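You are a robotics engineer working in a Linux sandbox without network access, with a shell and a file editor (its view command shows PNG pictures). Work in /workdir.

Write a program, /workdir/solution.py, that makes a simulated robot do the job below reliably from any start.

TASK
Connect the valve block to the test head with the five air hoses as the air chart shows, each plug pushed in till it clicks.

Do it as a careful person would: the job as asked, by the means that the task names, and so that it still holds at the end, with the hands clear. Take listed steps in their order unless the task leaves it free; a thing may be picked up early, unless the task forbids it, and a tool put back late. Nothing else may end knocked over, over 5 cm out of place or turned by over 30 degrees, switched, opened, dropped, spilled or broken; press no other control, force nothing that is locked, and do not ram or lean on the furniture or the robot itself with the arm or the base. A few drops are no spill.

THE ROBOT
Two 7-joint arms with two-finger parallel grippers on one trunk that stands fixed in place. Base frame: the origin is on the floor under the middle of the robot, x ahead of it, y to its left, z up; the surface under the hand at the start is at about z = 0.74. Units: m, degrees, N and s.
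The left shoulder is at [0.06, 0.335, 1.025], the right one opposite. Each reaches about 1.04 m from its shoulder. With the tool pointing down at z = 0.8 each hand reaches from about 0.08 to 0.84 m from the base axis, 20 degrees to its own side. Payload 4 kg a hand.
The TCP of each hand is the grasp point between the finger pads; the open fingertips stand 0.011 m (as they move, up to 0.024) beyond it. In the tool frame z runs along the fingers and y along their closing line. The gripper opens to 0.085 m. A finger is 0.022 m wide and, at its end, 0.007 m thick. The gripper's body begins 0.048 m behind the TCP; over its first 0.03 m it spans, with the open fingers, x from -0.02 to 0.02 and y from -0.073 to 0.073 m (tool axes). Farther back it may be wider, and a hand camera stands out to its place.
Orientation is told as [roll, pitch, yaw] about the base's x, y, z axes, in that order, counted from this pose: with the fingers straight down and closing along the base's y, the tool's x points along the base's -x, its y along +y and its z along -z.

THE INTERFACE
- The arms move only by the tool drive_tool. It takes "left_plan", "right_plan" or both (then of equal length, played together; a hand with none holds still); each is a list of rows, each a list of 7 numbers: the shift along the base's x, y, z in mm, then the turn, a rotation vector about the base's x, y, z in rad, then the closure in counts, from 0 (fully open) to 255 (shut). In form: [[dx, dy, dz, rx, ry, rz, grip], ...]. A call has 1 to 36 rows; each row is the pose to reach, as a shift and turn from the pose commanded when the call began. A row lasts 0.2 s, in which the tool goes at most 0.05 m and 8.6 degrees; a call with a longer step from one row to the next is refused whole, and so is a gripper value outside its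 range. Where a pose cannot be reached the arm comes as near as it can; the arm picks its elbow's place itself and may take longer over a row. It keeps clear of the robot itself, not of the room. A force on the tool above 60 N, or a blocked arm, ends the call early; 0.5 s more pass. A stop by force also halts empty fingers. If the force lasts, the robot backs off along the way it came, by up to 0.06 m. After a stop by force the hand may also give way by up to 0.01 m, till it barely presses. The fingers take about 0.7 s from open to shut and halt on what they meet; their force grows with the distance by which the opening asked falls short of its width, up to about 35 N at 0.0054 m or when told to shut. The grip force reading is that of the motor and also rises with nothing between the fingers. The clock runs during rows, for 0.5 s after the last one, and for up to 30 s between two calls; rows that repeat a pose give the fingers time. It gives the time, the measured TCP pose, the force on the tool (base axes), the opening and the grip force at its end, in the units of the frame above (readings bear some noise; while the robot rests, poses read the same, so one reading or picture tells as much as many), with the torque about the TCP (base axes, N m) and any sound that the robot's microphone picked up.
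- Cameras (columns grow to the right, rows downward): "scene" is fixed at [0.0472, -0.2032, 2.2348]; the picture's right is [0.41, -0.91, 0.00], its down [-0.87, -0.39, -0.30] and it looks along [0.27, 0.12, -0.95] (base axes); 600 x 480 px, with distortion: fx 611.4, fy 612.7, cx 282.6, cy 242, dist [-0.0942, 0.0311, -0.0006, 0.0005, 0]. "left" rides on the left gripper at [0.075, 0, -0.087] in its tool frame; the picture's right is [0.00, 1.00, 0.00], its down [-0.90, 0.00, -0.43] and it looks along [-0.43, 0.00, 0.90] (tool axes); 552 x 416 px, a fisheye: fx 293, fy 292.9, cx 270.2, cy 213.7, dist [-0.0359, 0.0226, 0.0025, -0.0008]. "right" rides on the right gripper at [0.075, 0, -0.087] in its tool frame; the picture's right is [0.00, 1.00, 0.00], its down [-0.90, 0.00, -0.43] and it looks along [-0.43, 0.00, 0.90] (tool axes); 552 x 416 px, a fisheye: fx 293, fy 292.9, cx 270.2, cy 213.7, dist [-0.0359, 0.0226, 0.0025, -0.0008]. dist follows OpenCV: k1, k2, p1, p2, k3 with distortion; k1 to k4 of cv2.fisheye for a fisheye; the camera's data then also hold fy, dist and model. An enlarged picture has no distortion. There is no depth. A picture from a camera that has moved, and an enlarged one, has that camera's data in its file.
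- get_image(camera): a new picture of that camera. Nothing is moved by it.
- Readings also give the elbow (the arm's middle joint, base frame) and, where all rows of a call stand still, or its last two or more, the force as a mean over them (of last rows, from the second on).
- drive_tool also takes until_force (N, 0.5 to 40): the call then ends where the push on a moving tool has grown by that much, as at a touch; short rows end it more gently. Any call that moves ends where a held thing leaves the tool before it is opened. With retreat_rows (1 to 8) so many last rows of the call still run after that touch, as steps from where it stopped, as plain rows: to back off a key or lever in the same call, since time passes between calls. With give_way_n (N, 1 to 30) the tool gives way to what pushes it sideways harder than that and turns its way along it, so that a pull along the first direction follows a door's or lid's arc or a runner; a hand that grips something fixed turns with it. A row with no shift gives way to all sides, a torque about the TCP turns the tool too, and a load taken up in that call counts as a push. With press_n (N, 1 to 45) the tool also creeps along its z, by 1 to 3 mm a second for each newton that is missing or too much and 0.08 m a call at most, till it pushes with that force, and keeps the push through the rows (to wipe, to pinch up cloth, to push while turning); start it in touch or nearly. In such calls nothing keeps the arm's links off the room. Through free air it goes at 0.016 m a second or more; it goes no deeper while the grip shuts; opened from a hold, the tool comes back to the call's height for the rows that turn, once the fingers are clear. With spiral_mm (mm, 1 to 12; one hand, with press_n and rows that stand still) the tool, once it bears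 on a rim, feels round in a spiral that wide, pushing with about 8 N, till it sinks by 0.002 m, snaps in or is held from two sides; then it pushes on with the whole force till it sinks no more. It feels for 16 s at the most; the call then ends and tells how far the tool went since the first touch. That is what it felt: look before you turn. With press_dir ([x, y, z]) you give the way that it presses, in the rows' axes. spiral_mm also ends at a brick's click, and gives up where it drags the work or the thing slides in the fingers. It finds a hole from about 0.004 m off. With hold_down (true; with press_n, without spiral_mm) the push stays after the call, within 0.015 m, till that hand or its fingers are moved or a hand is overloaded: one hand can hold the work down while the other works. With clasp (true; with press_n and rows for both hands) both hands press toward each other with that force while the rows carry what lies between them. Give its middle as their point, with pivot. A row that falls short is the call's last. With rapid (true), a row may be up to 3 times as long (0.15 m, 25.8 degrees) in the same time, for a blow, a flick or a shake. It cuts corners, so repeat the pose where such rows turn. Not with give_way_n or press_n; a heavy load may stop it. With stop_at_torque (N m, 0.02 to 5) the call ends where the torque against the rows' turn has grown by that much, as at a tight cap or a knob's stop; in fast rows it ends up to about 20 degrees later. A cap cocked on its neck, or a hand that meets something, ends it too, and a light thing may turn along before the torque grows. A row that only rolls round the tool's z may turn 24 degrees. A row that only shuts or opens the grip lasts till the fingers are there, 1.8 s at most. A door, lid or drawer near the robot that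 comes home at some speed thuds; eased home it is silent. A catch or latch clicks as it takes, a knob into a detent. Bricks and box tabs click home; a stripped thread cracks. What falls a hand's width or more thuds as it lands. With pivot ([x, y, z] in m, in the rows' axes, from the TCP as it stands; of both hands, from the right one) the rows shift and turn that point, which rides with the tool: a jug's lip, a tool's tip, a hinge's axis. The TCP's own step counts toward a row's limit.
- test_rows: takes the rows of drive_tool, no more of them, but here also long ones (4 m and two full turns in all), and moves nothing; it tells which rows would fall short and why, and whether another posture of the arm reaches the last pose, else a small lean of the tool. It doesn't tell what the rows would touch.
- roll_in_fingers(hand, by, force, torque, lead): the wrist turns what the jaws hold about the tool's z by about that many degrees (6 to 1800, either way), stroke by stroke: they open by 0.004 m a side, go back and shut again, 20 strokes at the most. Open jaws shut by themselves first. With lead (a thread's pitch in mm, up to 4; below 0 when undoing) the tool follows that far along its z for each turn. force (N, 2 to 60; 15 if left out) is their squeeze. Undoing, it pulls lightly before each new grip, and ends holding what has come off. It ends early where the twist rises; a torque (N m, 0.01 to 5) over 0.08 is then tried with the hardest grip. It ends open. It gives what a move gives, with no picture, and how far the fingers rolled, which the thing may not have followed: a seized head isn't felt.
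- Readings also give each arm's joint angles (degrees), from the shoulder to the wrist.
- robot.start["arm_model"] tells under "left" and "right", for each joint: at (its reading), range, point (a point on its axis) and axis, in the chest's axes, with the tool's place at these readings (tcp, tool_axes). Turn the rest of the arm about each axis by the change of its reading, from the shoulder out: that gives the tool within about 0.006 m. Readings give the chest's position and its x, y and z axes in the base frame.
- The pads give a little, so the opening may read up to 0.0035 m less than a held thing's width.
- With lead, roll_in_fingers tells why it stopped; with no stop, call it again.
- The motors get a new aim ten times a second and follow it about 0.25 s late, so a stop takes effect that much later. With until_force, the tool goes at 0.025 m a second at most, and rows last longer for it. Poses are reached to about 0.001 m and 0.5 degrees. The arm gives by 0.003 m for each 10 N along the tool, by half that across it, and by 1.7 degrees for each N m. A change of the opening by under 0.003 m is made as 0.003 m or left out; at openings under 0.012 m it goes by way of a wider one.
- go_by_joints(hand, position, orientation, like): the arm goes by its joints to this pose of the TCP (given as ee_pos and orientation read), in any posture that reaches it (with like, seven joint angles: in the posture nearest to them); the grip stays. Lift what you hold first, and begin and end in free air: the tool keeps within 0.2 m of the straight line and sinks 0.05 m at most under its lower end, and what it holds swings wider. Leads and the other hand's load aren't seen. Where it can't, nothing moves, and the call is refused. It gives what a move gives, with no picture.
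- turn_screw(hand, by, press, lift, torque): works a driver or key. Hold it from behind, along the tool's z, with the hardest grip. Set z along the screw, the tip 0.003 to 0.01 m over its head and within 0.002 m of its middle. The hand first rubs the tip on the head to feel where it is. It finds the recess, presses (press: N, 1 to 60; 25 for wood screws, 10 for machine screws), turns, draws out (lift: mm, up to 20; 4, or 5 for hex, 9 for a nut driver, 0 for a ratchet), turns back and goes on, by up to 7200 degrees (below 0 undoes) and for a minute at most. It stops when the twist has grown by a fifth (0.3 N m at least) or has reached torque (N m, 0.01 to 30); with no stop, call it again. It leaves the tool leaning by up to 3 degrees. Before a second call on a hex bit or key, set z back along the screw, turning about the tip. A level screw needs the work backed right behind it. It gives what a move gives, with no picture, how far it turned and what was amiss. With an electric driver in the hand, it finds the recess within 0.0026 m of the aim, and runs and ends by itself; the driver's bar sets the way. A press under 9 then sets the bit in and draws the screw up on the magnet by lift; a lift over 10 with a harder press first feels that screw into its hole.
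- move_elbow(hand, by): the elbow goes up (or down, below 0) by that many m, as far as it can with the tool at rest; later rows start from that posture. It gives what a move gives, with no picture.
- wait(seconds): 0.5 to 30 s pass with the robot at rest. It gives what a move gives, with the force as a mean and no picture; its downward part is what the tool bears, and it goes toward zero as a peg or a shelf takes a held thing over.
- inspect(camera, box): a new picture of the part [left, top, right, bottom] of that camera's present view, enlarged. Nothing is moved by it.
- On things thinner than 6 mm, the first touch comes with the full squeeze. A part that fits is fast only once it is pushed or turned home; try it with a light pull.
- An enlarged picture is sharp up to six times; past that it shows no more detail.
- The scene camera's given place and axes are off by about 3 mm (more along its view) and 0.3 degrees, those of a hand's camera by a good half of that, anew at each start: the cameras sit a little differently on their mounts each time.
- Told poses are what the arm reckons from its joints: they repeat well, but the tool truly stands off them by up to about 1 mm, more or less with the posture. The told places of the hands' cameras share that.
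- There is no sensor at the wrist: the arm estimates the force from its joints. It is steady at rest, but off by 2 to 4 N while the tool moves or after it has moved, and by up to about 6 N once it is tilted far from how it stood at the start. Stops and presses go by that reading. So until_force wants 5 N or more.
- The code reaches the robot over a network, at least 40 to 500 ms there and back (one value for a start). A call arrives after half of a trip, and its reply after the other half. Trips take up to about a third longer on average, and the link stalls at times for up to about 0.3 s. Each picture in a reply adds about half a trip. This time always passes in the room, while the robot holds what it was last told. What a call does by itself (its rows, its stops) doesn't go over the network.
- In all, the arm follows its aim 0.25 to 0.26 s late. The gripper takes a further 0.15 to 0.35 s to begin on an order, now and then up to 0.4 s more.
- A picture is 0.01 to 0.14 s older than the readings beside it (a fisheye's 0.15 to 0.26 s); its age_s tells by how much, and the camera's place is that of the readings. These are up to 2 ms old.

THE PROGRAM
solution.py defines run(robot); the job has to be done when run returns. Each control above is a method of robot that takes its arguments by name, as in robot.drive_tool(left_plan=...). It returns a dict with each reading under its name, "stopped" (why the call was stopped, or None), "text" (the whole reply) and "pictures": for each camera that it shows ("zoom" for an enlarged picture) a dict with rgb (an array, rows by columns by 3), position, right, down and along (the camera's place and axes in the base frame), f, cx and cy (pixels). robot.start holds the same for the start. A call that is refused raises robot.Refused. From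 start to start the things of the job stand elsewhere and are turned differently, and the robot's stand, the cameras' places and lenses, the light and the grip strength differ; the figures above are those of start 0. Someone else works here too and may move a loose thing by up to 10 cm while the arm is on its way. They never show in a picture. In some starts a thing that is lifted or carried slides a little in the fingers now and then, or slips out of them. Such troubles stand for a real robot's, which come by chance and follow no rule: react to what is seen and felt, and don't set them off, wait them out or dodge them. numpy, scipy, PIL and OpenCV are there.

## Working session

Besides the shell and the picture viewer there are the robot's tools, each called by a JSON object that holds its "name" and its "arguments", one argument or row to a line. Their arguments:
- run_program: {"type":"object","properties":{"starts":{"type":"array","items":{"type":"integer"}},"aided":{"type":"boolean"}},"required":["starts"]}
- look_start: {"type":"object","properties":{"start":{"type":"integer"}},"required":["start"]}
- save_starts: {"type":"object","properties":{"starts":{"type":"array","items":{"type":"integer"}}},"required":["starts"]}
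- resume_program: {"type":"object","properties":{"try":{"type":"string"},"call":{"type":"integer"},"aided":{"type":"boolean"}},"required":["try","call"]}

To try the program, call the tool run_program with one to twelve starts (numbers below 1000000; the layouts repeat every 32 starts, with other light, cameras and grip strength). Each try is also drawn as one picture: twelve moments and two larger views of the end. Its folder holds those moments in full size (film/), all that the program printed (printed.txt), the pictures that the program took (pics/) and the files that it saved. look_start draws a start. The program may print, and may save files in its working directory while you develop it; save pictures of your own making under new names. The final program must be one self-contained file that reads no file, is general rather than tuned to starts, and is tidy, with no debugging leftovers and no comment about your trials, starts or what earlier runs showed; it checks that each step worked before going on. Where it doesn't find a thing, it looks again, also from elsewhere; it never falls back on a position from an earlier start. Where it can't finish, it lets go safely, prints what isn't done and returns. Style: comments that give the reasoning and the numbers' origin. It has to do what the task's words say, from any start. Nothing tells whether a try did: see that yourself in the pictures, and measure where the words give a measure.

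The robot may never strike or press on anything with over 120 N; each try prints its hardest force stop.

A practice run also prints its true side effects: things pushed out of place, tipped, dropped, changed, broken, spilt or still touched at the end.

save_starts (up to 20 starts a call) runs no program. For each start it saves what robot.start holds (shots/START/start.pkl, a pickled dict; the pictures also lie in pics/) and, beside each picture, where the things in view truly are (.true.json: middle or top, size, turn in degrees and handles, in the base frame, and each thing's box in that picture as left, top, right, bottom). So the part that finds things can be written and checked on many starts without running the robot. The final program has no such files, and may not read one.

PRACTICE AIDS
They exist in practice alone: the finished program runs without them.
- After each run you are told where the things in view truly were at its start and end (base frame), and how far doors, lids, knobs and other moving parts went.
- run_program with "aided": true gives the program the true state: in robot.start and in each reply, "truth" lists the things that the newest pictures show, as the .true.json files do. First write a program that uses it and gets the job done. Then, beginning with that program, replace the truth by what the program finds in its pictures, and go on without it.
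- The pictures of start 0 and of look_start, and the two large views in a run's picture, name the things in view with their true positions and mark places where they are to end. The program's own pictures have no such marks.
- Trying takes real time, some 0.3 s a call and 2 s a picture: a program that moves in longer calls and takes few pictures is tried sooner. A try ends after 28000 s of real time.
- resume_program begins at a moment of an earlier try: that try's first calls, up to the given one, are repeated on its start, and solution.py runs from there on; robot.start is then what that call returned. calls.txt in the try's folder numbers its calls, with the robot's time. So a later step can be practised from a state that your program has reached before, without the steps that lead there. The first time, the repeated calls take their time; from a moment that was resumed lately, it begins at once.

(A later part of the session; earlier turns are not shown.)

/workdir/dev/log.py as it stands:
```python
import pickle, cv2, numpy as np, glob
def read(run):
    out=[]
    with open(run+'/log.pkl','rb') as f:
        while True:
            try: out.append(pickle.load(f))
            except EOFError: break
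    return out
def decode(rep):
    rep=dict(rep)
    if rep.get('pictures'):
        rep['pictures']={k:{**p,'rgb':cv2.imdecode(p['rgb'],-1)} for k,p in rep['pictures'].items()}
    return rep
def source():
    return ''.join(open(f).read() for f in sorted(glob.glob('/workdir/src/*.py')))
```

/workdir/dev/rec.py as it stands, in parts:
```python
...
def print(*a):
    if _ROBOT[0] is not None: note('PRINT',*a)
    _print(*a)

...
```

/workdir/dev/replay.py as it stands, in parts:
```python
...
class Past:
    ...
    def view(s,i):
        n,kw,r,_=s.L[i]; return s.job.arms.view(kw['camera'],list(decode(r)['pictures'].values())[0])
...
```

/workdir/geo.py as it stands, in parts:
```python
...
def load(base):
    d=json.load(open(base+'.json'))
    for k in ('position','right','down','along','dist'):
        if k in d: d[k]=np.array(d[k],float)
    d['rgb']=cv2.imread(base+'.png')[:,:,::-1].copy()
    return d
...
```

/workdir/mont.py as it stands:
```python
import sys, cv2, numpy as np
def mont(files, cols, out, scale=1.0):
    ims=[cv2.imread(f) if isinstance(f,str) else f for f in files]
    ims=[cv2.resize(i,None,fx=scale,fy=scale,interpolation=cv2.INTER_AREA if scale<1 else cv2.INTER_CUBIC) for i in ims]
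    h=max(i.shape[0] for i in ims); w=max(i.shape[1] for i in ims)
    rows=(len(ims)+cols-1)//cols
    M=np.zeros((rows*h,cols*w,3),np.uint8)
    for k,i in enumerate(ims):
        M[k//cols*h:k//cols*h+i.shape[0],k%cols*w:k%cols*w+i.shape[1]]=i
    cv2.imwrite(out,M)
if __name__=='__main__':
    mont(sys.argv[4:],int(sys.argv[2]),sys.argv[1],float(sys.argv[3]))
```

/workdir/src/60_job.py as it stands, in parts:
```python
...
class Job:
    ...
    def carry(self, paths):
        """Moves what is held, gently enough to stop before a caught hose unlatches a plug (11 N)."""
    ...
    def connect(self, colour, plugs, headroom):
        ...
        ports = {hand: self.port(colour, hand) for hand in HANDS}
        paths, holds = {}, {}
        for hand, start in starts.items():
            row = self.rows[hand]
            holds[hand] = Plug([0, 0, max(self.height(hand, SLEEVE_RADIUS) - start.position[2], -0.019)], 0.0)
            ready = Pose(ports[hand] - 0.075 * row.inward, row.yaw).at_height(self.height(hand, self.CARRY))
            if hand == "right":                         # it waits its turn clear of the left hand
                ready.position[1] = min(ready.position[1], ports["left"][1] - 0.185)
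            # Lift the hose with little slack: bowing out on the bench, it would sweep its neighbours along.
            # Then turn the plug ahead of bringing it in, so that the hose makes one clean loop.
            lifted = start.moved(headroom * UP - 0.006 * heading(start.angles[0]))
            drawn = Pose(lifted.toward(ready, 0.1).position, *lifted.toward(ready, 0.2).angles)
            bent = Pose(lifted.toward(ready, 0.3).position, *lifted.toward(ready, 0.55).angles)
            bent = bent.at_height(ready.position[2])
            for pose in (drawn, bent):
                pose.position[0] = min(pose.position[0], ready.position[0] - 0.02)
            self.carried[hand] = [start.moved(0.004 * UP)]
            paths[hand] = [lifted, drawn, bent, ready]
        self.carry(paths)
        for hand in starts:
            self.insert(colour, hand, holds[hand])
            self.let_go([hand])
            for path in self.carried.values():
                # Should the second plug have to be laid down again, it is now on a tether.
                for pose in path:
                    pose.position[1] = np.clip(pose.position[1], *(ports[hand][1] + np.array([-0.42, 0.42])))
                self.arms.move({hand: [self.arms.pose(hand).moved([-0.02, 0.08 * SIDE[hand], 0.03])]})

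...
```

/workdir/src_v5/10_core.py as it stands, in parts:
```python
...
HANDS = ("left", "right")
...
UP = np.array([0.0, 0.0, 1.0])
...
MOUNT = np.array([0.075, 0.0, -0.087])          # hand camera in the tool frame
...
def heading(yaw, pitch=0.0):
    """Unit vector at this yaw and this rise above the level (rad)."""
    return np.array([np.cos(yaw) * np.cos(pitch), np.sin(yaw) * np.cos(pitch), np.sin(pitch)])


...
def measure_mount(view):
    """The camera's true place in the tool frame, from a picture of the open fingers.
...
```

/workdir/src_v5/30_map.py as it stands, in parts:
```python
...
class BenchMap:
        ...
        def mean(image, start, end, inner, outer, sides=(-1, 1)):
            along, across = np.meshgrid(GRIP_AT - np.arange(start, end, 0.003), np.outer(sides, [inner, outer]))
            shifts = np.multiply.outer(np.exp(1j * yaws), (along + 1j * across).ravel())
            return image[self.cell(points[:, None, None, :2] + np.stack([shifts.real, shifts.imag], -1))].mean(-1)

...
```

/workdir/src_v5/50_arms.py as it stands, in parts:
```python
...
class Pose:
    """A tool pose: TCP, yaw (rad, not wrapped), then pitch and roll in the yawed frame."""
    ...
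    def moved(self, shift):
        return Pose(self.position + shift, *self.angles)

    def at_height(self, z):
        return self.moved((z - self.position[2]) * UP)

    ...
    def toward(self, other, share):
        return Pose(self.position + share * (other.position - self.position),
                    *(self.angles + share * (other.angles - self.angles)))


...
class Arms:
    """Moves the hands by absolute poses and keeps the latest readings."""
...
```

{"name": "resume_program", "arguments": {
  "try": "runs/032_start47",
  "call": 115,
  "aided": true
}}

```text
start 47: the program ran to its end; ended at 294 s after 22 calls; force stops 0; side effects: ah blue a is still touched; ah blue b is still touched; picture: runs/033_start47/film.png
truly, at the start (base frame, m): blue air hose middle [0.327, 0.012, 0.746]; blue hose plug middle [0.361, 0.294, 0.748], turned 173.0 degrees; blue hose plug middle [0.264, -0.264, 0.748], turned -22.0 degrees; red air hose middle [0.305, -0.068, 0.744]; red hose plug middle [0.31, 0.216, 0.748], turned 176.0 degrees; red hose plug middle [0.313, -0.352, 0.748], turned -3.0 degrees; green air hose middle [0.472, 0.067, 0.744]; green hose plug middle [0.447, 0.35, 0.748], turned -177.0 degrees; green hose plug middle [0.476, -0.217, 0.748], turned -7.0 degrees; yellow air hose middle [0.456, -0.076, 0.746]; yellow hose plug middle [0.525, 0.2, 0.748], turned 168.0 degrees; yellow hose plug middle [0.388, -0.353, 0.748], turned -11.0 degrees; white air hose middle [0.499, -0.056, 0.745]; white hose plug middle [0.442, 0.222, 0.748], turned 17.0 degrees; white hose plug middle [0.548, -0.336, 0.749], turned -167.0 degrees; air chart middle [0.688, 0.335, 0.873], turned -72.0 degrees
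truly, at the end (base frame, m): blue air hose middle [0.331, -0.012, 0.789]; blue hose plug middle [0.465, 0.081, 0.833], turned 90.0 degrees; blue hose plug middle [0.466, -0.108, 0.833], turned 89.0 degrees; red air hose middle [0.305, -0.068, 0.744]; red hose plug middle [0.31, 0.216, 0.748], turned 176.0 degrees; red hose plug middle [0.313, -0.352, 0.748], turned -3.0 degrees; green air hose middle [0.473, -0.102, 0.744]; green hose plug middle [0.465, 0.182, 0.748], turned -175.0 degrees; green hose plug middle [0.439, -0.382, 0.748], turned -18.0 degrees; yellow air hose middle [0.398, -0.05, 0.766]; yellow hose plug middle [0.52, 0.116, 0.792], turned 90.0 degrees; yellow hose plug middle [0.52, -0.216, 0.792], turned 91.0 degrees; white air hose middle [0.498, -0.069, 0.747]; white hose plug middle [0.442, 0.21, 0.748], turned 15.0 degrees; white hose plug middle [0.549, -0.35, 0.748], turned -168.0 degrees; air chart middle [0.688, 0.335, 0.873], turned -72.0 degrees
Not done: the red hose's left plug, the red hose's right plug, the blue hose's left plug, the blue hose's right plug, the white hose's left plug, the white hose's right plug, the green hose's left plug, the green hose's right plug
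cpu 0.3
```

```bash
cd /workdir && cat runs/033_start47/notes.txt | cut -c1-200
```

```text
[4] 0 0.5 [0.362, 0.283, 0.808] [-1.3, 1.0, -0.1] [0.1, -0.8, -2.2] [('red', [0.305, -0.068, 0.744]), ('blu', [0.326, 0.014, 0.769])]
[6] 0 1 [0.362, 0.28, 0.85] [-0.5, 0.7, -0.5] [-0.1, -1.0, -1.5] [('red', [0.305, -0.068, 0.744]), ('blu', [0.328, 0.014, 0.805])]
[8] 1 0.5 [0.362, 0.276, 0.85] [-1.0, 0.4, 0.7] [-0.9, -0.5, -0.7] [('red', [0.305, -0.068, 0.744]), ('blu', [0.307, 0.018, 0.8])]
[10] 1 1 [0.366, 0.272, 0.85] [-1.4, 0.9, -0.9] [-1.1, 0.4, -0.7] [('red', [0.305, -0.068, 0.744]), ('blu', [0.289, 0.02, 0.804])]
[12] 2 0.5 [0.372, 0.255, 0.85] [0.3, 1.7, -1.0] [-1.0, 0.7, -0.3] [('red', [0.305, -0.068, 0.744]), ('blu', [0.277, 0.019, 0.801])]
[14] 2 1 [0.381, 0.24, 0.85] [-0.6, 0.4, -1.7] [-0.4, 0.2, -1.0] [('red', [0.305, -0.068, 0.744]), ('blu', [0.272, 0.018, 0.803])]
[16] 3 0.5 [0.394, 0.21, 0.85] [-0.5, 2.6, -1.2] [-0.1, 0.2, -1.4] [('red', [0.305, -0.068, 0.744]), ('blu', [0.274, 0.014, 0.799])]
[18] 3 1 [0.408, 0.18, 0.85] [-1.7, 1.8, -0.7] [-0.7, 0.1, -1.4] [('red', [0.305, -0.068, 0.744]), ('blu', [0.282, 0.007, 0.796])]
[20] 4 0.5 [0.431, 0.13, 0.85] [-1.6, 0.6, -1.7] [-0.2, 0.6, -0.5] [('red', [0.305, -0.068, 0.744]), ('blu', [0.305, -0.002, 0.788])]
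[22] 4 1 [0.455, 0.081, 0.85] [-1.8, 1.5, -1.2] [-0.4, -0.2, -0.5] [('red', [0.305, -0.068, 0.744]), ('blu', [0.331, -0.012, 0.789])]
[22] PRINT Not done: the red hose's left plug, the red hose's right plug, the blue hose's left plug, the blue hose's right plug, the white hose's left plug, the white hose's right plug, the green hose
[22] PRINT cpu 0.3
```

```bash
cd /workdir && python - <<'EOF'
s=open('src/60_job.py').read()
a=s.index("            # Lift the hose with little slack"); b=s.index("        self.carry(paths)\n        for hand in starts:")
s=s[:a]+"""            # A slack hose would bow out on the bench and sweep its neighbours along. So it is lifted
            # almost taut, and its plugs come together only as fast as a level arc needs for their turn.
            lifted = start.moved(headroom * UP - 0.006 * heading(start.angles[0]))
            bends = [Pose(lifted.toward(ready, way).position, *lifted.toward(ready, turn).angles)
                     for way, turn in ((0.04, 0.3), (0.2, 0.6), (0.5, 0.9))]
            for pose in bends:
                pose.position[0] = min(pose.position[0], ready.position[0] - 0.02)
            self.carried[hand] = [start.moved(0.004 * UP)]
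            paths[hand] = [lifted, bends[0], *(pose.at_height(ready.position[2]) for pose in bends[1:]), ready]
"""+s[b:]
open('src/60_job.py','w').write(s)
EOF
./build.sh; sed -n '/def connect(/,/def port/p' src/60_job.py
```

```text
    def connect(self, colour, plugs, headroom):
        """Picks up the hose's loose plugs, one in each hand, and plugs them in."""
        plugs, ways = self.look_at_plugs(colour, plugs)
        starts = self.take(colour, {hand: self.grip_pose(hand, plug.point, plug.yaw, GRIP_OPENING)
                                    for hand, plug in plugs.items()}, GRIP_OPENING, ways)
        self.reached_for.discard(colour)
        ports = {hand: self.port(colour, hand) for hand in HANDS}
        paths, holds = {}, {}
        for hand, start in starts.items():
            row = self.rows[hand]
            holds[hand] = Plug([0, 0, max(self.height(hand, SLEEVE_RADIUS) - start.position[2], -0.019)], 0.0)
            ready = Pose(ports[hand] - 0.075 * row.inward, row.yaw).at_height(self.height(hand, self.CARRY))
            if hand == "right":                         # it waits its turn clear of the left hand
                ready.position[1] = min(ready.position[1], ports["left"][1] - 0.185)
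            # A slack hose would bow out on the bench and sweep its neighbours along. So it is lifted
            # almost taut, and its plugs come together only as fast as a level arc needs for their turn.
            lifted = start.moved(headroom * UP - 0.006 * heading(start.angles[0]))
            bends = [Pose(lifted.toward(ready, way).position, *lifted.toward(ready, turn).angles)
                     for way, turn in ((0.04, 0.3), (0.2, 0.6), (0.5, 0.9))]
            for pose in bends:
                pose.position[0] = min(pose.position[0], ready.position[0] - 0.02)
            self.carried[hand] = [start.moved(0.004 * UP)]
            paths[hand] = [lifted, bends[0], *(pose.at_height(ready.position[2]) for pose in bends[1:]), ready]
        self.carry(paths)
        for hand in starts:
            self.insert(colour, hand, holds[hand])
            self.let_go([hand])
            for path in self.carried.values():
                # Should the second plug have to be laid down again, it is now on a tether.
                for pose in path:
                    pose.position[1] = np.clip(pose.position[1], *(ports[hand][1] + np.array([-0.42, 0.42])))
                self.arms.move({hand: [self.arms.pose(hand).moved([-0.02, 0.08 * SIDE[hand], 0.03])]})

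    def port(self, colour, hand):
```

{"name": "run_program", "arguments": {
  "starts": [79,83,64,80,77,75],
  "aided": true
}}

```text
start 79: the program ran to its end; ended at 464 s after 191 calls; force stops 0; side effects: none; picture: runs/034_start79/film.png
truly, at the start (base frame, m): blue air hose middle [0.327, 0.011, 0.746]; blue hose plug middle [0.361, 0.294, 0.748], turned 173.0 degrees; blue hose plug middle [0.264, -0.264, 0.748], turned -22.0 degrees; red air hose middle [0.305, -0.068, 0.744]; red hose plug middle [0.31, 0.216, 0.748], turned 176.0 degrees; red hose plug middle [0.313, -0.352, 0.748], turned -3.0 degrees; green air hose middle [0.472, 0.066, 0.744]; green hose plug middle [0.447, 0.35, 0.748], turned -177.0 degrees; green hose plug middle [0.476, -0.217, 0.748], turned -7.0 degrees; yellow air hose middle [0.456, -0.076, 0.746]; yellow hose plug middle [0.525, 0.2, 0.748], turned 168.0 degrees; yellow hose plug middle [0.388, -0.353, 0.748], turned -11.0 degrees; white air hose middle [0.498, -0.056, 0.745]; white hose plug middle [0.442, 0.222, 0.748], turned 17.0 degrees; white hose plug middle [0.548, -0.337, 0.749], turned -167.0 degrees; air chart middle [0.688, 0.334, 0.873], turned -72.0 degrees
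truly, at the end (base frame, m): blue air hose middle [0.378, -0.014, 0.767]; blue hose plug middle [0.52, 0.08, 0.792], turned 90.0 degrees; blue hose plug middle [0.52, -0.108, 0.792], turned 90.0 degrees; red air hose middle [0.388, 0.005, 0.773]; red hose plug middle [0.52, 0.152, 0.792], turned 90.0 degrees; red hose plug middle [0.52, -0.144, 0.792], turned 90.0 degrees; green air hose middle [0.378, -0.085, 0.767]; green hose plug middle [0.52, 0.008, 0.792], turned 90.0 degrees; green hose plug middle [0.52, -0.18, 0.792], turned 90.0 degrees; yellow air hose middle [0.397, -0.05, 0.765]; yellow hose plug middle [0.52, 0.116, 0.792], turned 90.0 degrees; yellow hose plug middle [0.52, -0.216, 0.792], turned 90.0 degrees; white air hose middle [0.391, -0.104, 0.768]; white hose plug middle [0.52, 0.044, 0.792], turned -89.0 degrees; white hose plug middle [0.52, -0.252, 0.792], turned -89.0 degrees; air chart middle [0.688, 0.334, 0.873], turned -72.0 degrees
Trying again: stopped in row 2 (right hand): the force on the tool changed by as much as was asked; the commanded pose now lies on the row's line, as far along as the tool got
All five hoses are connected as the chart shows.
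cpu 33.3

start 83: the program ran to its end; ended at 624 s after 241 calls; force stops 0; side effects: none; picture: runs/034_start83/film.png
truly, at the start (base frame, m): blue air hose middle [0.336, 0.061, 0.744]; blue hose plug middle [0.387, 0.341, 0.748], turned 170.0 degrees; blue hose plug middle [0.286, -0.22, 0.748], turned -10.0 degrees; red air hose middle [0.461, -0.145, 0.746]; red hose plug middle [0.518, 0.129, 0.748], turned 180.0 degrees; red hose plug middle [0.373, -0.415, 0.748], turned -12.0 degrees; green air hose middle [0.496, -0.074, 0.747]; green hose plug middle [0.486, 0.211, 0.748], turned -174.0 degrees; green hose plug middle [0.5, -0.359, 0.748], turned 0.0 degrees; yellow air hose middle [0.399, -0.121, 0.745]; yellow hose plug middle [0.384, 0.163, 0.748], turned -175.0 degrees; yellow hose plug middle [0.418, -0.405, 0.748], turned 6.0 degrees; white air hose middle [0.463, -0.06, 0.744]; white hose plug middle [0.424, 0.221, 0.748], turned -179.0 degrees; white hose plug middle [0.534, -0.335, 0.748], turned 14.0 degrees; air chart middle [0.726, 0.263, 0.873], turned -72.0 degrees
truly, at the end (base frame, m): blue air hose middle [0.381, -0.042, 0.77]; blue hose plug middle [0.52, 0.08, 0.792], turned 91.0 degrees; blue hose plug middle [0.52, -0.108, 0.792], turned 91.0 degrees; red air hose middle [0.396, -0.021, 0.773]; red hose plug middle [0.52, 0.152, 0.792], turned -88.0 degrees; red hose plug middle [0.52, -0.144, 0.792], turned -90.0 degrees; green air hose middle [0.395, -0.069, 0.767]; green hose plug middle [0.52, 0.009, 0.792], turned 90.0 degrees; green hose plug middle [0.52, -0.18, 0.792], turned 91.0 degrees; yellow air hose middle [0.396, -0.052, 0.767]; yellow hose plug middle [0.52, 0.116, 0.792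], turned 90.0 degrees; yellow hose plug middle [0.52, -0.216, 0.792], turned 90.0 degrees; white air hose middle [0.394, -0.085, 0.766]; white hose plug middle [0.52, 0.044, 0.792], turned 90.0 degrees; white hose plug middle [0.52, -0.252, 0.792], turned 89.0 degrees; air chart middle [0.726, 0.263, 0.873], turned -72.0 degrees
All five hoses are connected as the chart shows.
cpu 57.2

start 64: the program ran to its end; ended at 457 s after 208 calls; force stops 0; side effects: none; picture: runs/034_start64/film.png
truly, at the start (base frame, m): blue air hose middle [0.312, -0.117, 0.744]; blue hose plug middle [0.282, 0.167, 0.748], turned -174.0 degrees; blue hose plug middle [0.343, -0.4, 0.748], turned 6.0 degrees; red air hose middle [0.388, 0.078, 0.744]; red hose plug middle [0.441, 0.358, 0.748], turned 169.0 degrees; red hose plug middle [0.334, -0.202, 0.749], turned -11.0 degrees; green air hose middle [0.332, -0.01, 0.744]; green hose plug middle [0.313, 0.274, 0.748], turned -176.0 degrees; green hose plug middle [0.351, -0.294, 0.748], turned 4.0 degrees; yellow air hose middle [0.487, 0.019, 0.744]; yellow hose plug middle [0.484, 0.303, 0.748], turned -173.0 degrees; yellow hose plug middle [0.483, -0.265, 0.748], turned 1.0 degrees; white air hose middle [0.479, -0.084, 0.746]; white hose plug middle [0.431, 0.197, 0.749], turned 15.0 degrees; white hose plug middle [0.503, -0.367, 0.749], turned 178.0 degrees; air chart middle [0.78, 0.261, 0.873], turned -86.0 degrees
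truly, at the end (base frame, m): blue air hose middle [0.381, -0.039, 0.768]; blue hose plug middle [0.52, 0.08, 0.792], turned 90.0 degrees; blue hose plug middle [0.52, -0.108, 0.792], turned 91.0 degrees; red air hose middle [0.39, 0.003, 0.766]; red hose plug middle [0.52, 0.152, 0.792], turned 90.0 degrees; red hose plug middle [0.52, -0.144, 0.792], turned 90.0 degrees; green air hose middle [0.378, -0.082, 0.769]; green hose plug middle [0.52, 0.008, 0.792], turned 90.0 degrees; green hose plug middle [0.52, -0.18, 0.792], turned 90.0 degrees; yellow air hose middle [0.396, -0.048, 0.767]; yellow hose plug middle [0.52, 0.116, 0.792], turned 90.0 degrees; yellow hose plug middle [0.52, -0.216, 0.792], turned 90.0 degrees; white air hose middle [0.395, -0.089, 0.768]; white hose plug middle [0.52, 0.044, 0.792], turned -90.0 degrees; white hose plug middle [0.52, -0.252, 0.792], turned -91.0 degrees
Trying again: stopped in row 1 (left hand): the force on the tool changed by as much as was asked; the commanded pose now lies on the row's line, as far along as the tool got
All five hoses are connected as the chart shows.
cpu 51.8

start 80: the program ran to its end; ended at 341 s after 168 calls; force stops 0; side effects: none; picture: runs/034_start80/film.png
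truly, at the start (base frame, m): blue air hose middle [0.363, -0.121, 0.744]; blue hose plug middle [0.348, 0.163, 0.748], turned -177.0 degrees; blue hose plug middle [0.378, -0.406, 0.748], turned 3.0 degrees; red air hose middle [0.384, -0.056, 0.744]; red hose plug middle [0.358, 0.227, 0.748], turned -175.0 degrees; red hose plug middle [0.41, -0.34, 0.748], turned 5.0 degrees; green air hose middle [0.506, -0.229, 0.748]; green hose plug middle [0.438, 0.046, 0.748], turned -162.0 degrees; green hose plug middle [0.586, -0.501, 0.748], turned 19.0 degrees; yellow air hose middle [0.478, -0.087, 0.745]; yellow hose plug middle [0.463, 0.195, 0.748], turned 175.0 degrees; yellow hose plug middle [0.523, -0.366, 0.748], turned 7.0 degrees; white air hose middle [0.503, -0.16, 0.746]; white hose plug middle [0.553, 0.119, 0.748], turned 178.0 degrees; white hose plug middle [0.443, -0.439, 0.748], turned -9.0 degrees
truly, at the end (base frame, m): blue air hose middle [0.478, -0.112, 0.768]; blue hose plug middle [0.62, -0.02, 0.792], turned 90.0 degrees; blue hose plug middle [0.62, -0.208, 0.792], turned 90.0 degrees; red air hose middle [0.49, -0.095, 0.768]; red hose plug middle [0.62, 0.052, 0.792], turned 90.0 degrees; red hose plug middle [0.62, -0.244, 0.792], turned 90.0 degrees; green air hose middle [0.505, -0.225, 0.772]; green hose plug middle [0.62, -0.092, 0.792], turned -90.0 degrees; green hose plug middle [0.62, -0.28, 0.792], turned -90.0 degrees; yellow air hose middle [0.497, -0.156, 0.764]; yellow hose plug middle [0.62, 0.016, 0.792], turned 90.0 degrees; yellow hose plug middle [0.62, -0.316, 0.792], turned 90.0 degrees; white air hose middle [0.497, -0.193, 0.766]; white hose plug middle [0.62, -0.056, 0.792], turned 90.0 degrees; white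 hose plug middle [0.62, -0.352, 0.792], turned 90.0 degrees; air chart middle [0.853, 0.188, 0.873], turned -85.0 degrees
All five hoses are connected as the chart shows.
cpu 35.9

start 77: the program ran to its end; ended at 1128 s after 427 calls; force stops 0; side effects: none; picture: runs/034_start77/film.png
truly, at the start (base frame, m): blue air hose middle [0.264, 0.011, 0.744]; blue hose plug middle [0.279, 0.296, 0.748], turned 177.0 degrees; blue hose plug middle [0.248, -0.273, 0.748], turned -3.0 degrees; red air hose middle [0.313, -0.086, 0.744]; red hose plug middle [0.312, 0.199, 0.748], turned 180.0 degrees; red hose plug middle [0.313, -0.371, 0.748], turned 0.0 degrees; green air hose middle [0.432, -0.151, 0.746]; green hose plug middle [0.326, 0.104, 0.75], turned -140.0 degrees; green hose plug middle [0.452, -0.431, 0.748], turned -2.0 degrees; yellow air hose middle [0.477, 0.047, 0.744]; yellow hose plug middle [0.474, 0.332, 0.748], turned -176.0 degrees; yellow hose plug middle [0.47, -0.238, 0.748], turned 0.0 degrees; white air hose middle [0.403, 0.028, 0.744]; white hose plug middle [0.387, 0.313, 0.748], turned -177.0 degrees; white hose plug middle [0.419, -0.257, 0.748], turned 3.0 degrees; air chart middle [0.726, 0.296, 0.873], turned -84.0 degrees
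truly, at the end (base frame, m): blue air hose middle [0.38, -0.024, 0.764]; blue hose plug middle [0.52, 0.08, 0.792], turned 90.0 degrees; blue hose plug middle [0.52, -0.108, 0.792], turned 91.0 degrees; red air hose middle [0.389, 0.004, 0.77]; red hose plug middle [0.52, 0.152, 0.792], turned 90.0 degrees; red hose plug middle [0.52, -0.144, 0.792], turned 90.0 degrees; green air hose middle [0.388, -0.098, 0.77]; green hose plug middle [0.52, 0.008, 0.792], turned 89.0 degrees; green hose plug middle [0.52, -0.18, 0.792], turned 91.0 degrees; yellow air hose middle [0.397, -0.049, 0.764]; yellow hose plug middle [0.52, 0.116, 0.792], turned 90.0 degrees; yellow hose plug middle [0.52, -0.216, 0.792], turned 90.0 degrees; white air hose middle [0.389, -0.101, 0.771]; white hose plug middle [0.52, 0.044, 0.792], turned 90.0 degrees; white hose plug middle [0.52, -0.252, 0.792], turned 90.0 degrees; air chart middle [0.726, 0.296, 0.873], turned -84.0 degrees
Trying again: the right fingers shut on 18.5 mm
Trying again: the white plug has shifted too far in the left hand
Trying again: stopped in row 3 (left hand): the held thing left the tool; the commanded pose is now the measured one
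Trying again: the blue plug has shifted too far in the right hand
Trying again: the blue plug has shifted too far in the right hand
Trying again: the white plug has shifted too far in the right hand
Trying again: the white plug no longer lies where it was seen
Trying again: the white plug has shifted too far in the right hand
Trying again: the white plug has shifted too far in the right hand
Trying again: the white plug has shifted too far in the right hand
Trying again: the white plug has shifted too far in the right hand
Trying again: the white plug has shifted too far in the right hand
Trying again: the white plug has shifted too far in the right hand
Trying again: the white plug has shifted too far in the right hand
Trying again: the white plug has shifted too far in the right hand
Trying again: the white plug has shifted too far in the right hand
All five hoses are connected as the chart shows.
cpu 65.4

start 75: the program ran to its end; ended at 346 s after 172 calls; force stops 0; side effects: none; picture: runs/034_start75/film.png
truly, at the start (base frame, m): blue air hose middle [0.372, -0.19, 0.746]; blue hose plug middle [0.526, 0.027, 0.749], turned 122.0 degrees; blue hose plug middle [0.333, -0.462, 0.748], turned 1.0 degrees; red air hose middle [0.337, -0.061, 0.744]; red hose plug middle [0.309, 0.222, 0.748], turned -180.0 degrees; red hose plug middle [0.367, -0.345, 0.748], turned 4.0 degrees; green air hose middle [0.384, -0.174, 0.744]; green hose plug middle [0.395, 0.111, 0.748], turned 178.0 degrees; green hose plug middle [0.372, -0.459, 0.748], turned -2.0 degrees; yellow air hose middle [0.545, -0.077, 0.744]; yellow hose plug middle [0.571, 0.207, 0.748], turned 175.0 degrees; yellow hose plug middle [0.523, -0.361, 0.748], turned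 -4.0 degrees; white air hose middle [0.524, -0.174, 0.744]; white hose plug middle [0.549, 0.11, 0.748], turned 176.0 degrees; white hose plug middle [0.499, -0.458, 0.748], turned -4.0 degrees; air chart middle [0.795, 0.203, 0.873], turned -71.0 degrees
truly, at the end (base frame, m): blue air hose middle [0.429, -0.114, 0.768]; blue hose plug middle [0.57, -0.02, 0.792], turned -90.0 degrees; blue hose plug middle [0.57, -0.208, 0.792], turned -90.0 degrees; red air hose middle [0.438, -0.095, 0.775]; red hose plug middle [0.57, 0.052, 0.792], turned 90.0 degrees; red hose plug middle [0.57, -0.244, 0.792], turned 90.0 degrees; green air hose middle [0.428, -0.185, 0.769]; green hose plug middle [0.57, -0.092, 0.792], turned 90.0 degrees; green hose plug middle [0.57, -0.28, 0.792], turned 90.0 degrees; yellow air hose middle [0.447, -0.15, 0.765]; yellow hose plug middle [0.57, 0.016, 0.792], turned 90.0 degrees; yellow hose plug middle [0.57, -0.316, 0.792], turned 90.0 degrees; white air hose middle [0.44, -0.204, 0.765]; white hose plug middle [0.57, -0.056, 0.792], turned 90.0 degrees; white hose plug middle [0.57, -0.352, 0.792], turned 90.0 degrees; air chart middle [0.795, 0.203, 0.873], turned -71.0 degrees
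All five hoses are connected as the chart shows.
cpu 30.4
```

```bash
cd /workdir && python t29.py runs/034*; grep -vE " seat " runs/034_start77/notes.txt | sed 's/Trying again: //' | cut -c1-140 | head -120
```

```text
034_start64 74 yellow at -0.059 other white gap -0.034 moved [-35. -16.] [-38.  21.]
034_start64 144 red at -0.164 other green gap 0.029 moved [-2. -3.] [ 3. -3.]
034_start75 41 yellow at -0.033 other white gap 0.044 moved [0. 0.] [0. 0.]
034_start75 89 blue at -0.171 other green gap 0.025 moved [0. 0.] [0. 0.]
034_start75 115 green at -0.196 other red gap 0.046 moved [1. 1.] [-1.  1.]
034_start77 40 green at -0.129 other white gap -0.002 moved [2. 8.] [-55.   9.]
034_start77 92 red at -0.217 other blue gap 0.049 moved [0. 0.] [0. 0.]
034_start77 132 blue at -0.147 other white gap 0.012 moved [1. 1.] [-9.  1.]
034_start77 152 blue at -0.147 other white gap 0.016 moved [1. 1.] [-1.  0.]
034_start77 170 yellow at -0.067 other white gap 0.096 moved [ 4. -2.] [-20.   1.]
034_start79 76 white at -0.097 other green gap -0.046 moved [ -4. -25.] [-1.  7.]
034_start79 131 blue at -0.213 other red gap 0.006 moved [0. 0.] [0. 0.]
034_start80 39 yellow at -0.137 other green gap 0.019 moved [-34. -25.] [-24. -27.]
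034_start80 39 yellow at -0.137 other white gap -0.006 moved [-35. -23.] [  9. -22.]
034_start80 63 white at -0.144 other green gap 0.041 moved [  6. -14.] [10. -3.]
034_start80 111 red at -0.246 other blue gap 0.021 moved [0. 0.] [0. 0.]
034_start83 149 white at -0.047 other red gap 0.031 moved [-4. -5.] [-8.  0.]
40 carries
[18] round red [] 0.814 shift green left g0.79 at [ 0.435 -0.072] yaw 105 by [0.019 0.005] turn -4 o17 lift 25 cost 0.00
[29] round green [] 0.899 shift yellow left g0.58 at [0.474 0.282] yaw 90 by [-0.026 -0.097] turn 0 o17 lift 25 cost 0.00
[40] round green [] 0.0076 None
[42] lying green left [-1.8  4.4  0.1] 1 None
[43] lying green right [-4.7  2.  -0.2] 0.945 None
[50] hold green left [ 12.7   0.  -19. ] -0.75 0.42894846 [ 10.7   0.3 -16.8] tilt -2 yaw 90.0
[52] press green left [14.8 -0.3 -1.9] [-0.4 -0.1  0.1] 1 d from two [ 10.9  -0.1 -16.9] tilt -2 yaw 90.0
[57] hold green right [ 3.4 -0.6 -9.7] -6.19 0.42762086 [  8.    0.4 -18.3] tilt 0 yaw 90.0
[59] press green right [6.4 2.1 5.4] [ 0.9 -0.3  0.4] 1 d from two [  8.5   0.  -17.9] tilt 1 yaw 91.0
[64] round yellow [] 0 None
[66] lying yellow left [-1.3  1.7 -0.3] 0.946 None
[67] lying yellow right [-5.1 -0.6 -0.1] 0.935 None
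[71] PRINT the right fingers shut on 18.5 mm
[76] round white [] 0 None
[78] lying white left [-0.1 -2.4  0.2] 0.971 None
[79] lying white right [-4.5  2.3  0.2] 0.986 None
[86] hold white left [ 10.2  -0.  -14.4] 19.5 0.35861507 [ 10.3  -0.3 -14.9] tilt 20 yaw 84.0
[86] PRINT the white plug has shifted too far in the left hand
[92] round red [] 0 None
[94] lying red left [ 0.6  2.6 -0.3] 0.956 None
[95] lying red right [-3.4  2.2 -0.3] 0.956 None
[100] PRINT stopped in row 3 (left hand): the held thing left the tool; the commanded pose is now the measured one
[108] round blue [] 0 None
[110] lying blue left [ 0.7  0.2 -0.3] 0.924 None
[111] lying blue right [-3.8 -0.9 -0.1] 0.957 None
[118] hold blue left [ 11.3  -0.1 -18.1] 4.88 0.41931516 [  9.6  -0.1 -16.2] tilt 4 yaw 91.0
[120] press blue left [14.2 -0.2 -0.9] [-0.5  5.1  0.1] 1 d from two [ 10.1  -0.3 -17.1] tilt 4 yaw 90.0
[125] hold blue right [ 2.2 -0.5 -8.8] -7.13 0.4182891 [  7.6   0.3 -18.8] tilt 0 yaw 90.0
[125] PRINT the blue plug has shifted too far in the right hand
[132] round blue [] 0.0619 None
[134] lying blue right [-4.2  0.7 -0.1] 0.957 None
[140] hold blue right [ 2.7 -0.7 -8.7] -8.25 0.4051344 [  8.4   0.2 -18.5] tilt -1 yaw 90.0
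[142] press blue right [-1.3  1.6  5.7] [ 1.1 -5.9 -0.2] 0 d from two [  8.1   0.7 -18.4] tilt 0 yaw 92.0
[145] hold blue right [-1.8 -0.2 -9.7] -27.2 0.39688745 [  8.2  -0.2 -17.9] tilt 0 yaw 92.0
[145] PRINT the blue plug has shifted too far in the right hand
[152] round blue [] 0.0629 None
[154] lying blue right [-3.4 -0.6 -0.2] 0.946 None
[160] hold blue right [  7.4  -1.3 -14. ] -5.06 0.32812354 [  8.4  -0.3 -18.8] tilt 0 yaw 90.0
[162] press blue right [6.7 2.1 2.3] [ 1.  -2.3 -0.3] 0 d from two [  8.5   0.2 -18.9] tilt -0 yaw 91.0
[163] press blue right [10.3  2.   2.3] [ 1.2 -3.6 -0.8] 1  [  8.9   0.3 -18.4] tilt 0 yaw 91.0
[170] round yellow [] 0 None
[172] lying yellow left [-0.8  2.2 -0.4] 0.957 None
[173] lying yellow right [-5.3 -0.2 -0.4] 0.89 None
[180] hold yellow left [ 11.7   0.1 -18.5] 0.75 0.3853259 [ 10.4   0.3 -16.6] tilt 0 yaw 91.0
[182] press yellow left [14.3 -0.2 -0.9] [-0.3  1.2  0.4] 1 d from two [ 10.5  -0.1 -17.4] tilt 0 yaw 90.0
[187] hold yellow right [ 2.5 -0.8 -8. ] -6.94 0.41011247 [  8.2  -0.1 -17.5] tilt 0 yaw 90.0
[189] press yellow right [5.9 1.9 6. ] [ 0.2  0.4 -0. ] 1 d from two [  8.    0.1 -17.4] tilt 0 yaw 90.0
[194] round red [] 0.0105 None
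[196] lying red left [-0.6  2.4 -0.3] 0.956 None
[197] lying red right [-4.4  1.8 -0.2] 0.956 None
[204] hold red left [ 11.6   0.1 -18.2] 4.5 0.40612903 [ 10.4   0.2 -16.1] tilt 3 yaw 90.0
[206] press red left [14.4 -0.1 -1. ] [-0.3  5.1  0.4] 1 d from two [ 10.3  -0.3 -17.2] tilt 4 yaw 90.0
[211] hold red right [  8.5  -1.5 -14.3] -3.94 0.27443436 [  8.8   0.6 -18.3] tilt 0 yaw 90.0
[213] press red right [11.5  1.9  1.3] [0.4 0.1 0.4] 1 d from two [  8.7   0.1 -17.7] tilt 0 yaw 90.0
[218] round white [] 0 None
[220] lying white left [ 0.  -1.5  0.2] 0.971 None
[221] lying white right [-4.4  2.1  0.2] 0.929 None
[228] hold white left [ 11.1  -0.1 -18. ] 3.56 0.41686273 [  9.6   0.5 -16. ] tilt 2 yaw 90.0
[230] press white left [13.9 -0.1 -0.4] [-0.5  3.9  0.2] 1 d from two [ 10.   -0.3 -16.4] tilt 2 yaw 90.0
[235] hold white right [ 2.2 -0.8 -8.2] -3.75 0.40832302 [  8.8   0.5 -18.2] tilt 4 yaw 90.0
[235] PRINT the white plug has shifted too far in the right hand
[242] round white [] 0 None
[244] lying white right [0. 0. 0.] 0 None
[244] PRINT the white plug no longer lies where it was seen
[248] round white [] 0 None
[250] lying white right [-3.2  0.7  0. ] 0.986 None
[256] hold white right [ 2.1 -0.7 -6.6] -5.63 0.43377617 [  8.7   0.5 -16.6] tilt 1 yaw 90.0
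[256] PRINT the white plug has shifted too far in the right hand
[263] round white [] 0 None
[265] lying white right [-3.1  1.6  0. ] 0.986 None
[271] hold white right [ 2.4 -0.7 -7.8] -6 0.43509635 [  9.    0.  -17.2] tilt -0 yaw 90.0
[271] PRINT the white plug has shifted too far in the right hand
[278] round white [] 0 None
[280] lying white right [-3.8  2.8  0.2] 0.986 None
[286] hold white right [ 0.9 -0.3 -7.6] -20.3 0.2382245 [  8.1   0.1 -16.8] tilt 1 yaw 90.0
[286] PRINT the white plug has shifted too far in the right hand
[293] round white [] 0 None
[295] lying white right [-3.6  1.9  0.2] 0.986 None
[301] hold white right [ 4.6 -0.4 -8.4] -10.9 0.42270437 [  8.8   0.7 -17.3] tilt 1 yaw 90.0
[303] press white right [-1.   2.1  3.9] [ 0.5 -8.5  0. ] 0 d from two [  8.7   0.  -17.5] tilt 1 yaw 92.0
[306] hold white right [ 0.8 -0.6 -6.7] -7.31 0.412645 [  8.7   0.2 -18.1] tilt -0 yaw 92.0
[306] PRINT the white plug has shifted too far in the right hand
[313] round white [] 0 None
[315] lying white right [-3.5  3.1  0.2] 0.986 None
[321] hold white right [ 4.8 -0.5 -8.5] -9.94 0.4441979 [  8.9   0.1 -17.4] tilt 1 yaw 90.0
[323] press white right [-0.7  1.9  4. ] [ 0.6 -8.3  0.4] 0 d from two [  8.7   0.2 -17.3] tilt 1 yaw 92.0
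[326] hold white right [ 1.1 -0.5 -7.2] -7.5 0.427043 [  8.5   0.3 -17.3] tilt -0 yaw 91.0
[326] PRINT the white plug has shifted too far in the right hand
[333] round white [] 0 None
[335] lying white right [-3.8  1.6  0.1] 0.986 None
[341] hold white right [ 2.1 -0.7 -7.5] -6.38 0.43087238 [  8.   -0.1 -17.1] tilt 0 yaw 90.0
[341] PRINT the white plug has shifted too far in the right hand
[348] round white [] 0 None
[350] lying white right [-4.2  3.1  0.2] 0.986 None
[356] hold white right [ 4.6 -0.8 -8.2] -10.1 0.4452167 [  8.4   0.3 -16.8] tilt 1 yaw 90.0
[358] press white right [-1.1  2.   4. ] [ 0.4 -7.8 -0. ] 0 d from two [  7.9   0.  -17.1] tilt 1 yaw 91.0
[361] hold white right [ 4.4 -0.8 -8.2] -10.5 0.4121155 [  8.4   0.6 -17.1] tilt 0 yaw 91.0
[363] press white right [1.  2.2 4.3] [ 0.3 -4.4  0.1] 0 d from two [  8.1  -0.2 -17.8] tilt 1 yaw 90.0
[366] hold white right [ 1.7 -0.7 -7.6] -6.56 0.42659304 [  8.5   0.4 -17.5] tilt -0 yaw 90.0
[366] PRINT the white plug has shifted too far in the right hand
[373] round white [] 0 None
[375] lying white right [-2.9  1.1  0.2] 0.986 None
[381] hold white right [ 2.2 -0.4 -7.1] -6.38 0.42408457 [  9.2   0.7 -17.2] tilt 1 yaw 90.0
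[381] PRINT the white plug has shifted too far in the right hand
[388] round white [] 0 None
[390] lying white right [-3.2  0.6  0.2] 0.986 None
[396] hold white right [-0.  -0.2 -9.5] -14.8 0.2093757 [  8.9  -0.5 -18.6] tilt 11 yaw 90.0
[396] PRINT the white plug has shifted too far in the right hand
[403] round white [] 0 None
[405] lying white right [-3.6  1.   0.2] 1 None
[411] hold white right [ 2.7 -0.6 -8.1] -5.06 0.42381757 [  8.6  -0.2 -17. ] tilt 0 yaw 90.0
[413] press white right [5.9 2.  5.9] [0.5 1.2 0.5] 1 d from two [  8.4  -0.  -16.8] tilt 1 yaw 90.0
[427] PRINT All five hoses are connected as the chart shows.
[427] PRINT cpu 65.4
```

```bash
cd /workdir && cat > t31.py <<'EOF'
exec(open('dev/replay.py').read())
import pickle
out=[]
for d in sorted(glob.glob('runs/0*')):
    c=d+'/startpics.pkl'
    if not os.path.exists(c):
        if not os.path.exists(d+'/log.pkl'): continue
        r=pickle.load(open(d+'/log.pkl','rb'))[2]
        pickle.dump(r,open(c,'wb'))
    r=pickle.load(open(c,'rb'))
    if r.get('time',0)>0 or 'left' not in r.get('pictures',{}): continue
    r=decode(r); R=type('R',(),{})(); R.start=r; a=Arms(R)
    ms=[measure_mount(a.view(h,r['pictures'][h])) for h in HANDS]
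    out+= [1000*(m-MOUNT) for m in ms if m is not None]
    if any(m is None or np.abs(m-MOUNT).max()>0.0035 for m in ms): print(d,[None if m is None else (1000*(m-MOUNT)).round(1) for m in ms])
out=np.array(out); print(len(out),out.mean(0),out.std(0))
r=decode(pickle.load(open('runs/034_start77/startpics.pkl','rb')))
cv2.imwrite('view/m.png',cv2.resize(np.hstack([r['pictures'][h]['rgb'][...,::-1] for h in HANDS]),None,fx=1.4,fy=1.4))
EOF
python t31.py
```

```text
runs/013_start3 [array([-0.1,  0. , -0.1]), array([-0.3,  1.3,  5.1])]
runs/014_start3 [array([-0.1,  0. , -0.1]), array([-0.3,  1.3,  5.1])]
runs/015_start8 [array([ 1. , -0.1, -4.6]), array([ 1.1, -1.9, -1. ])]
runs/031_start42 [array([-1.1, -0.2,  2. ]), array([ 0.8, -0.4, -3.8])]
runs/034_start64 [array([-0.2,  0.1,  1.8]), array([0.2, 0.5, 4.3])]
runs/034_start77 [array([ 1.6,  0.9, -3. ]), None]
runs/034_start83 [array([-0.3,  1.5,  1.5]), array([-3.5,  1.3,  3.7])]
157 [-0.108  0.207 -0.175] [1.398 0.933 1.766]
```

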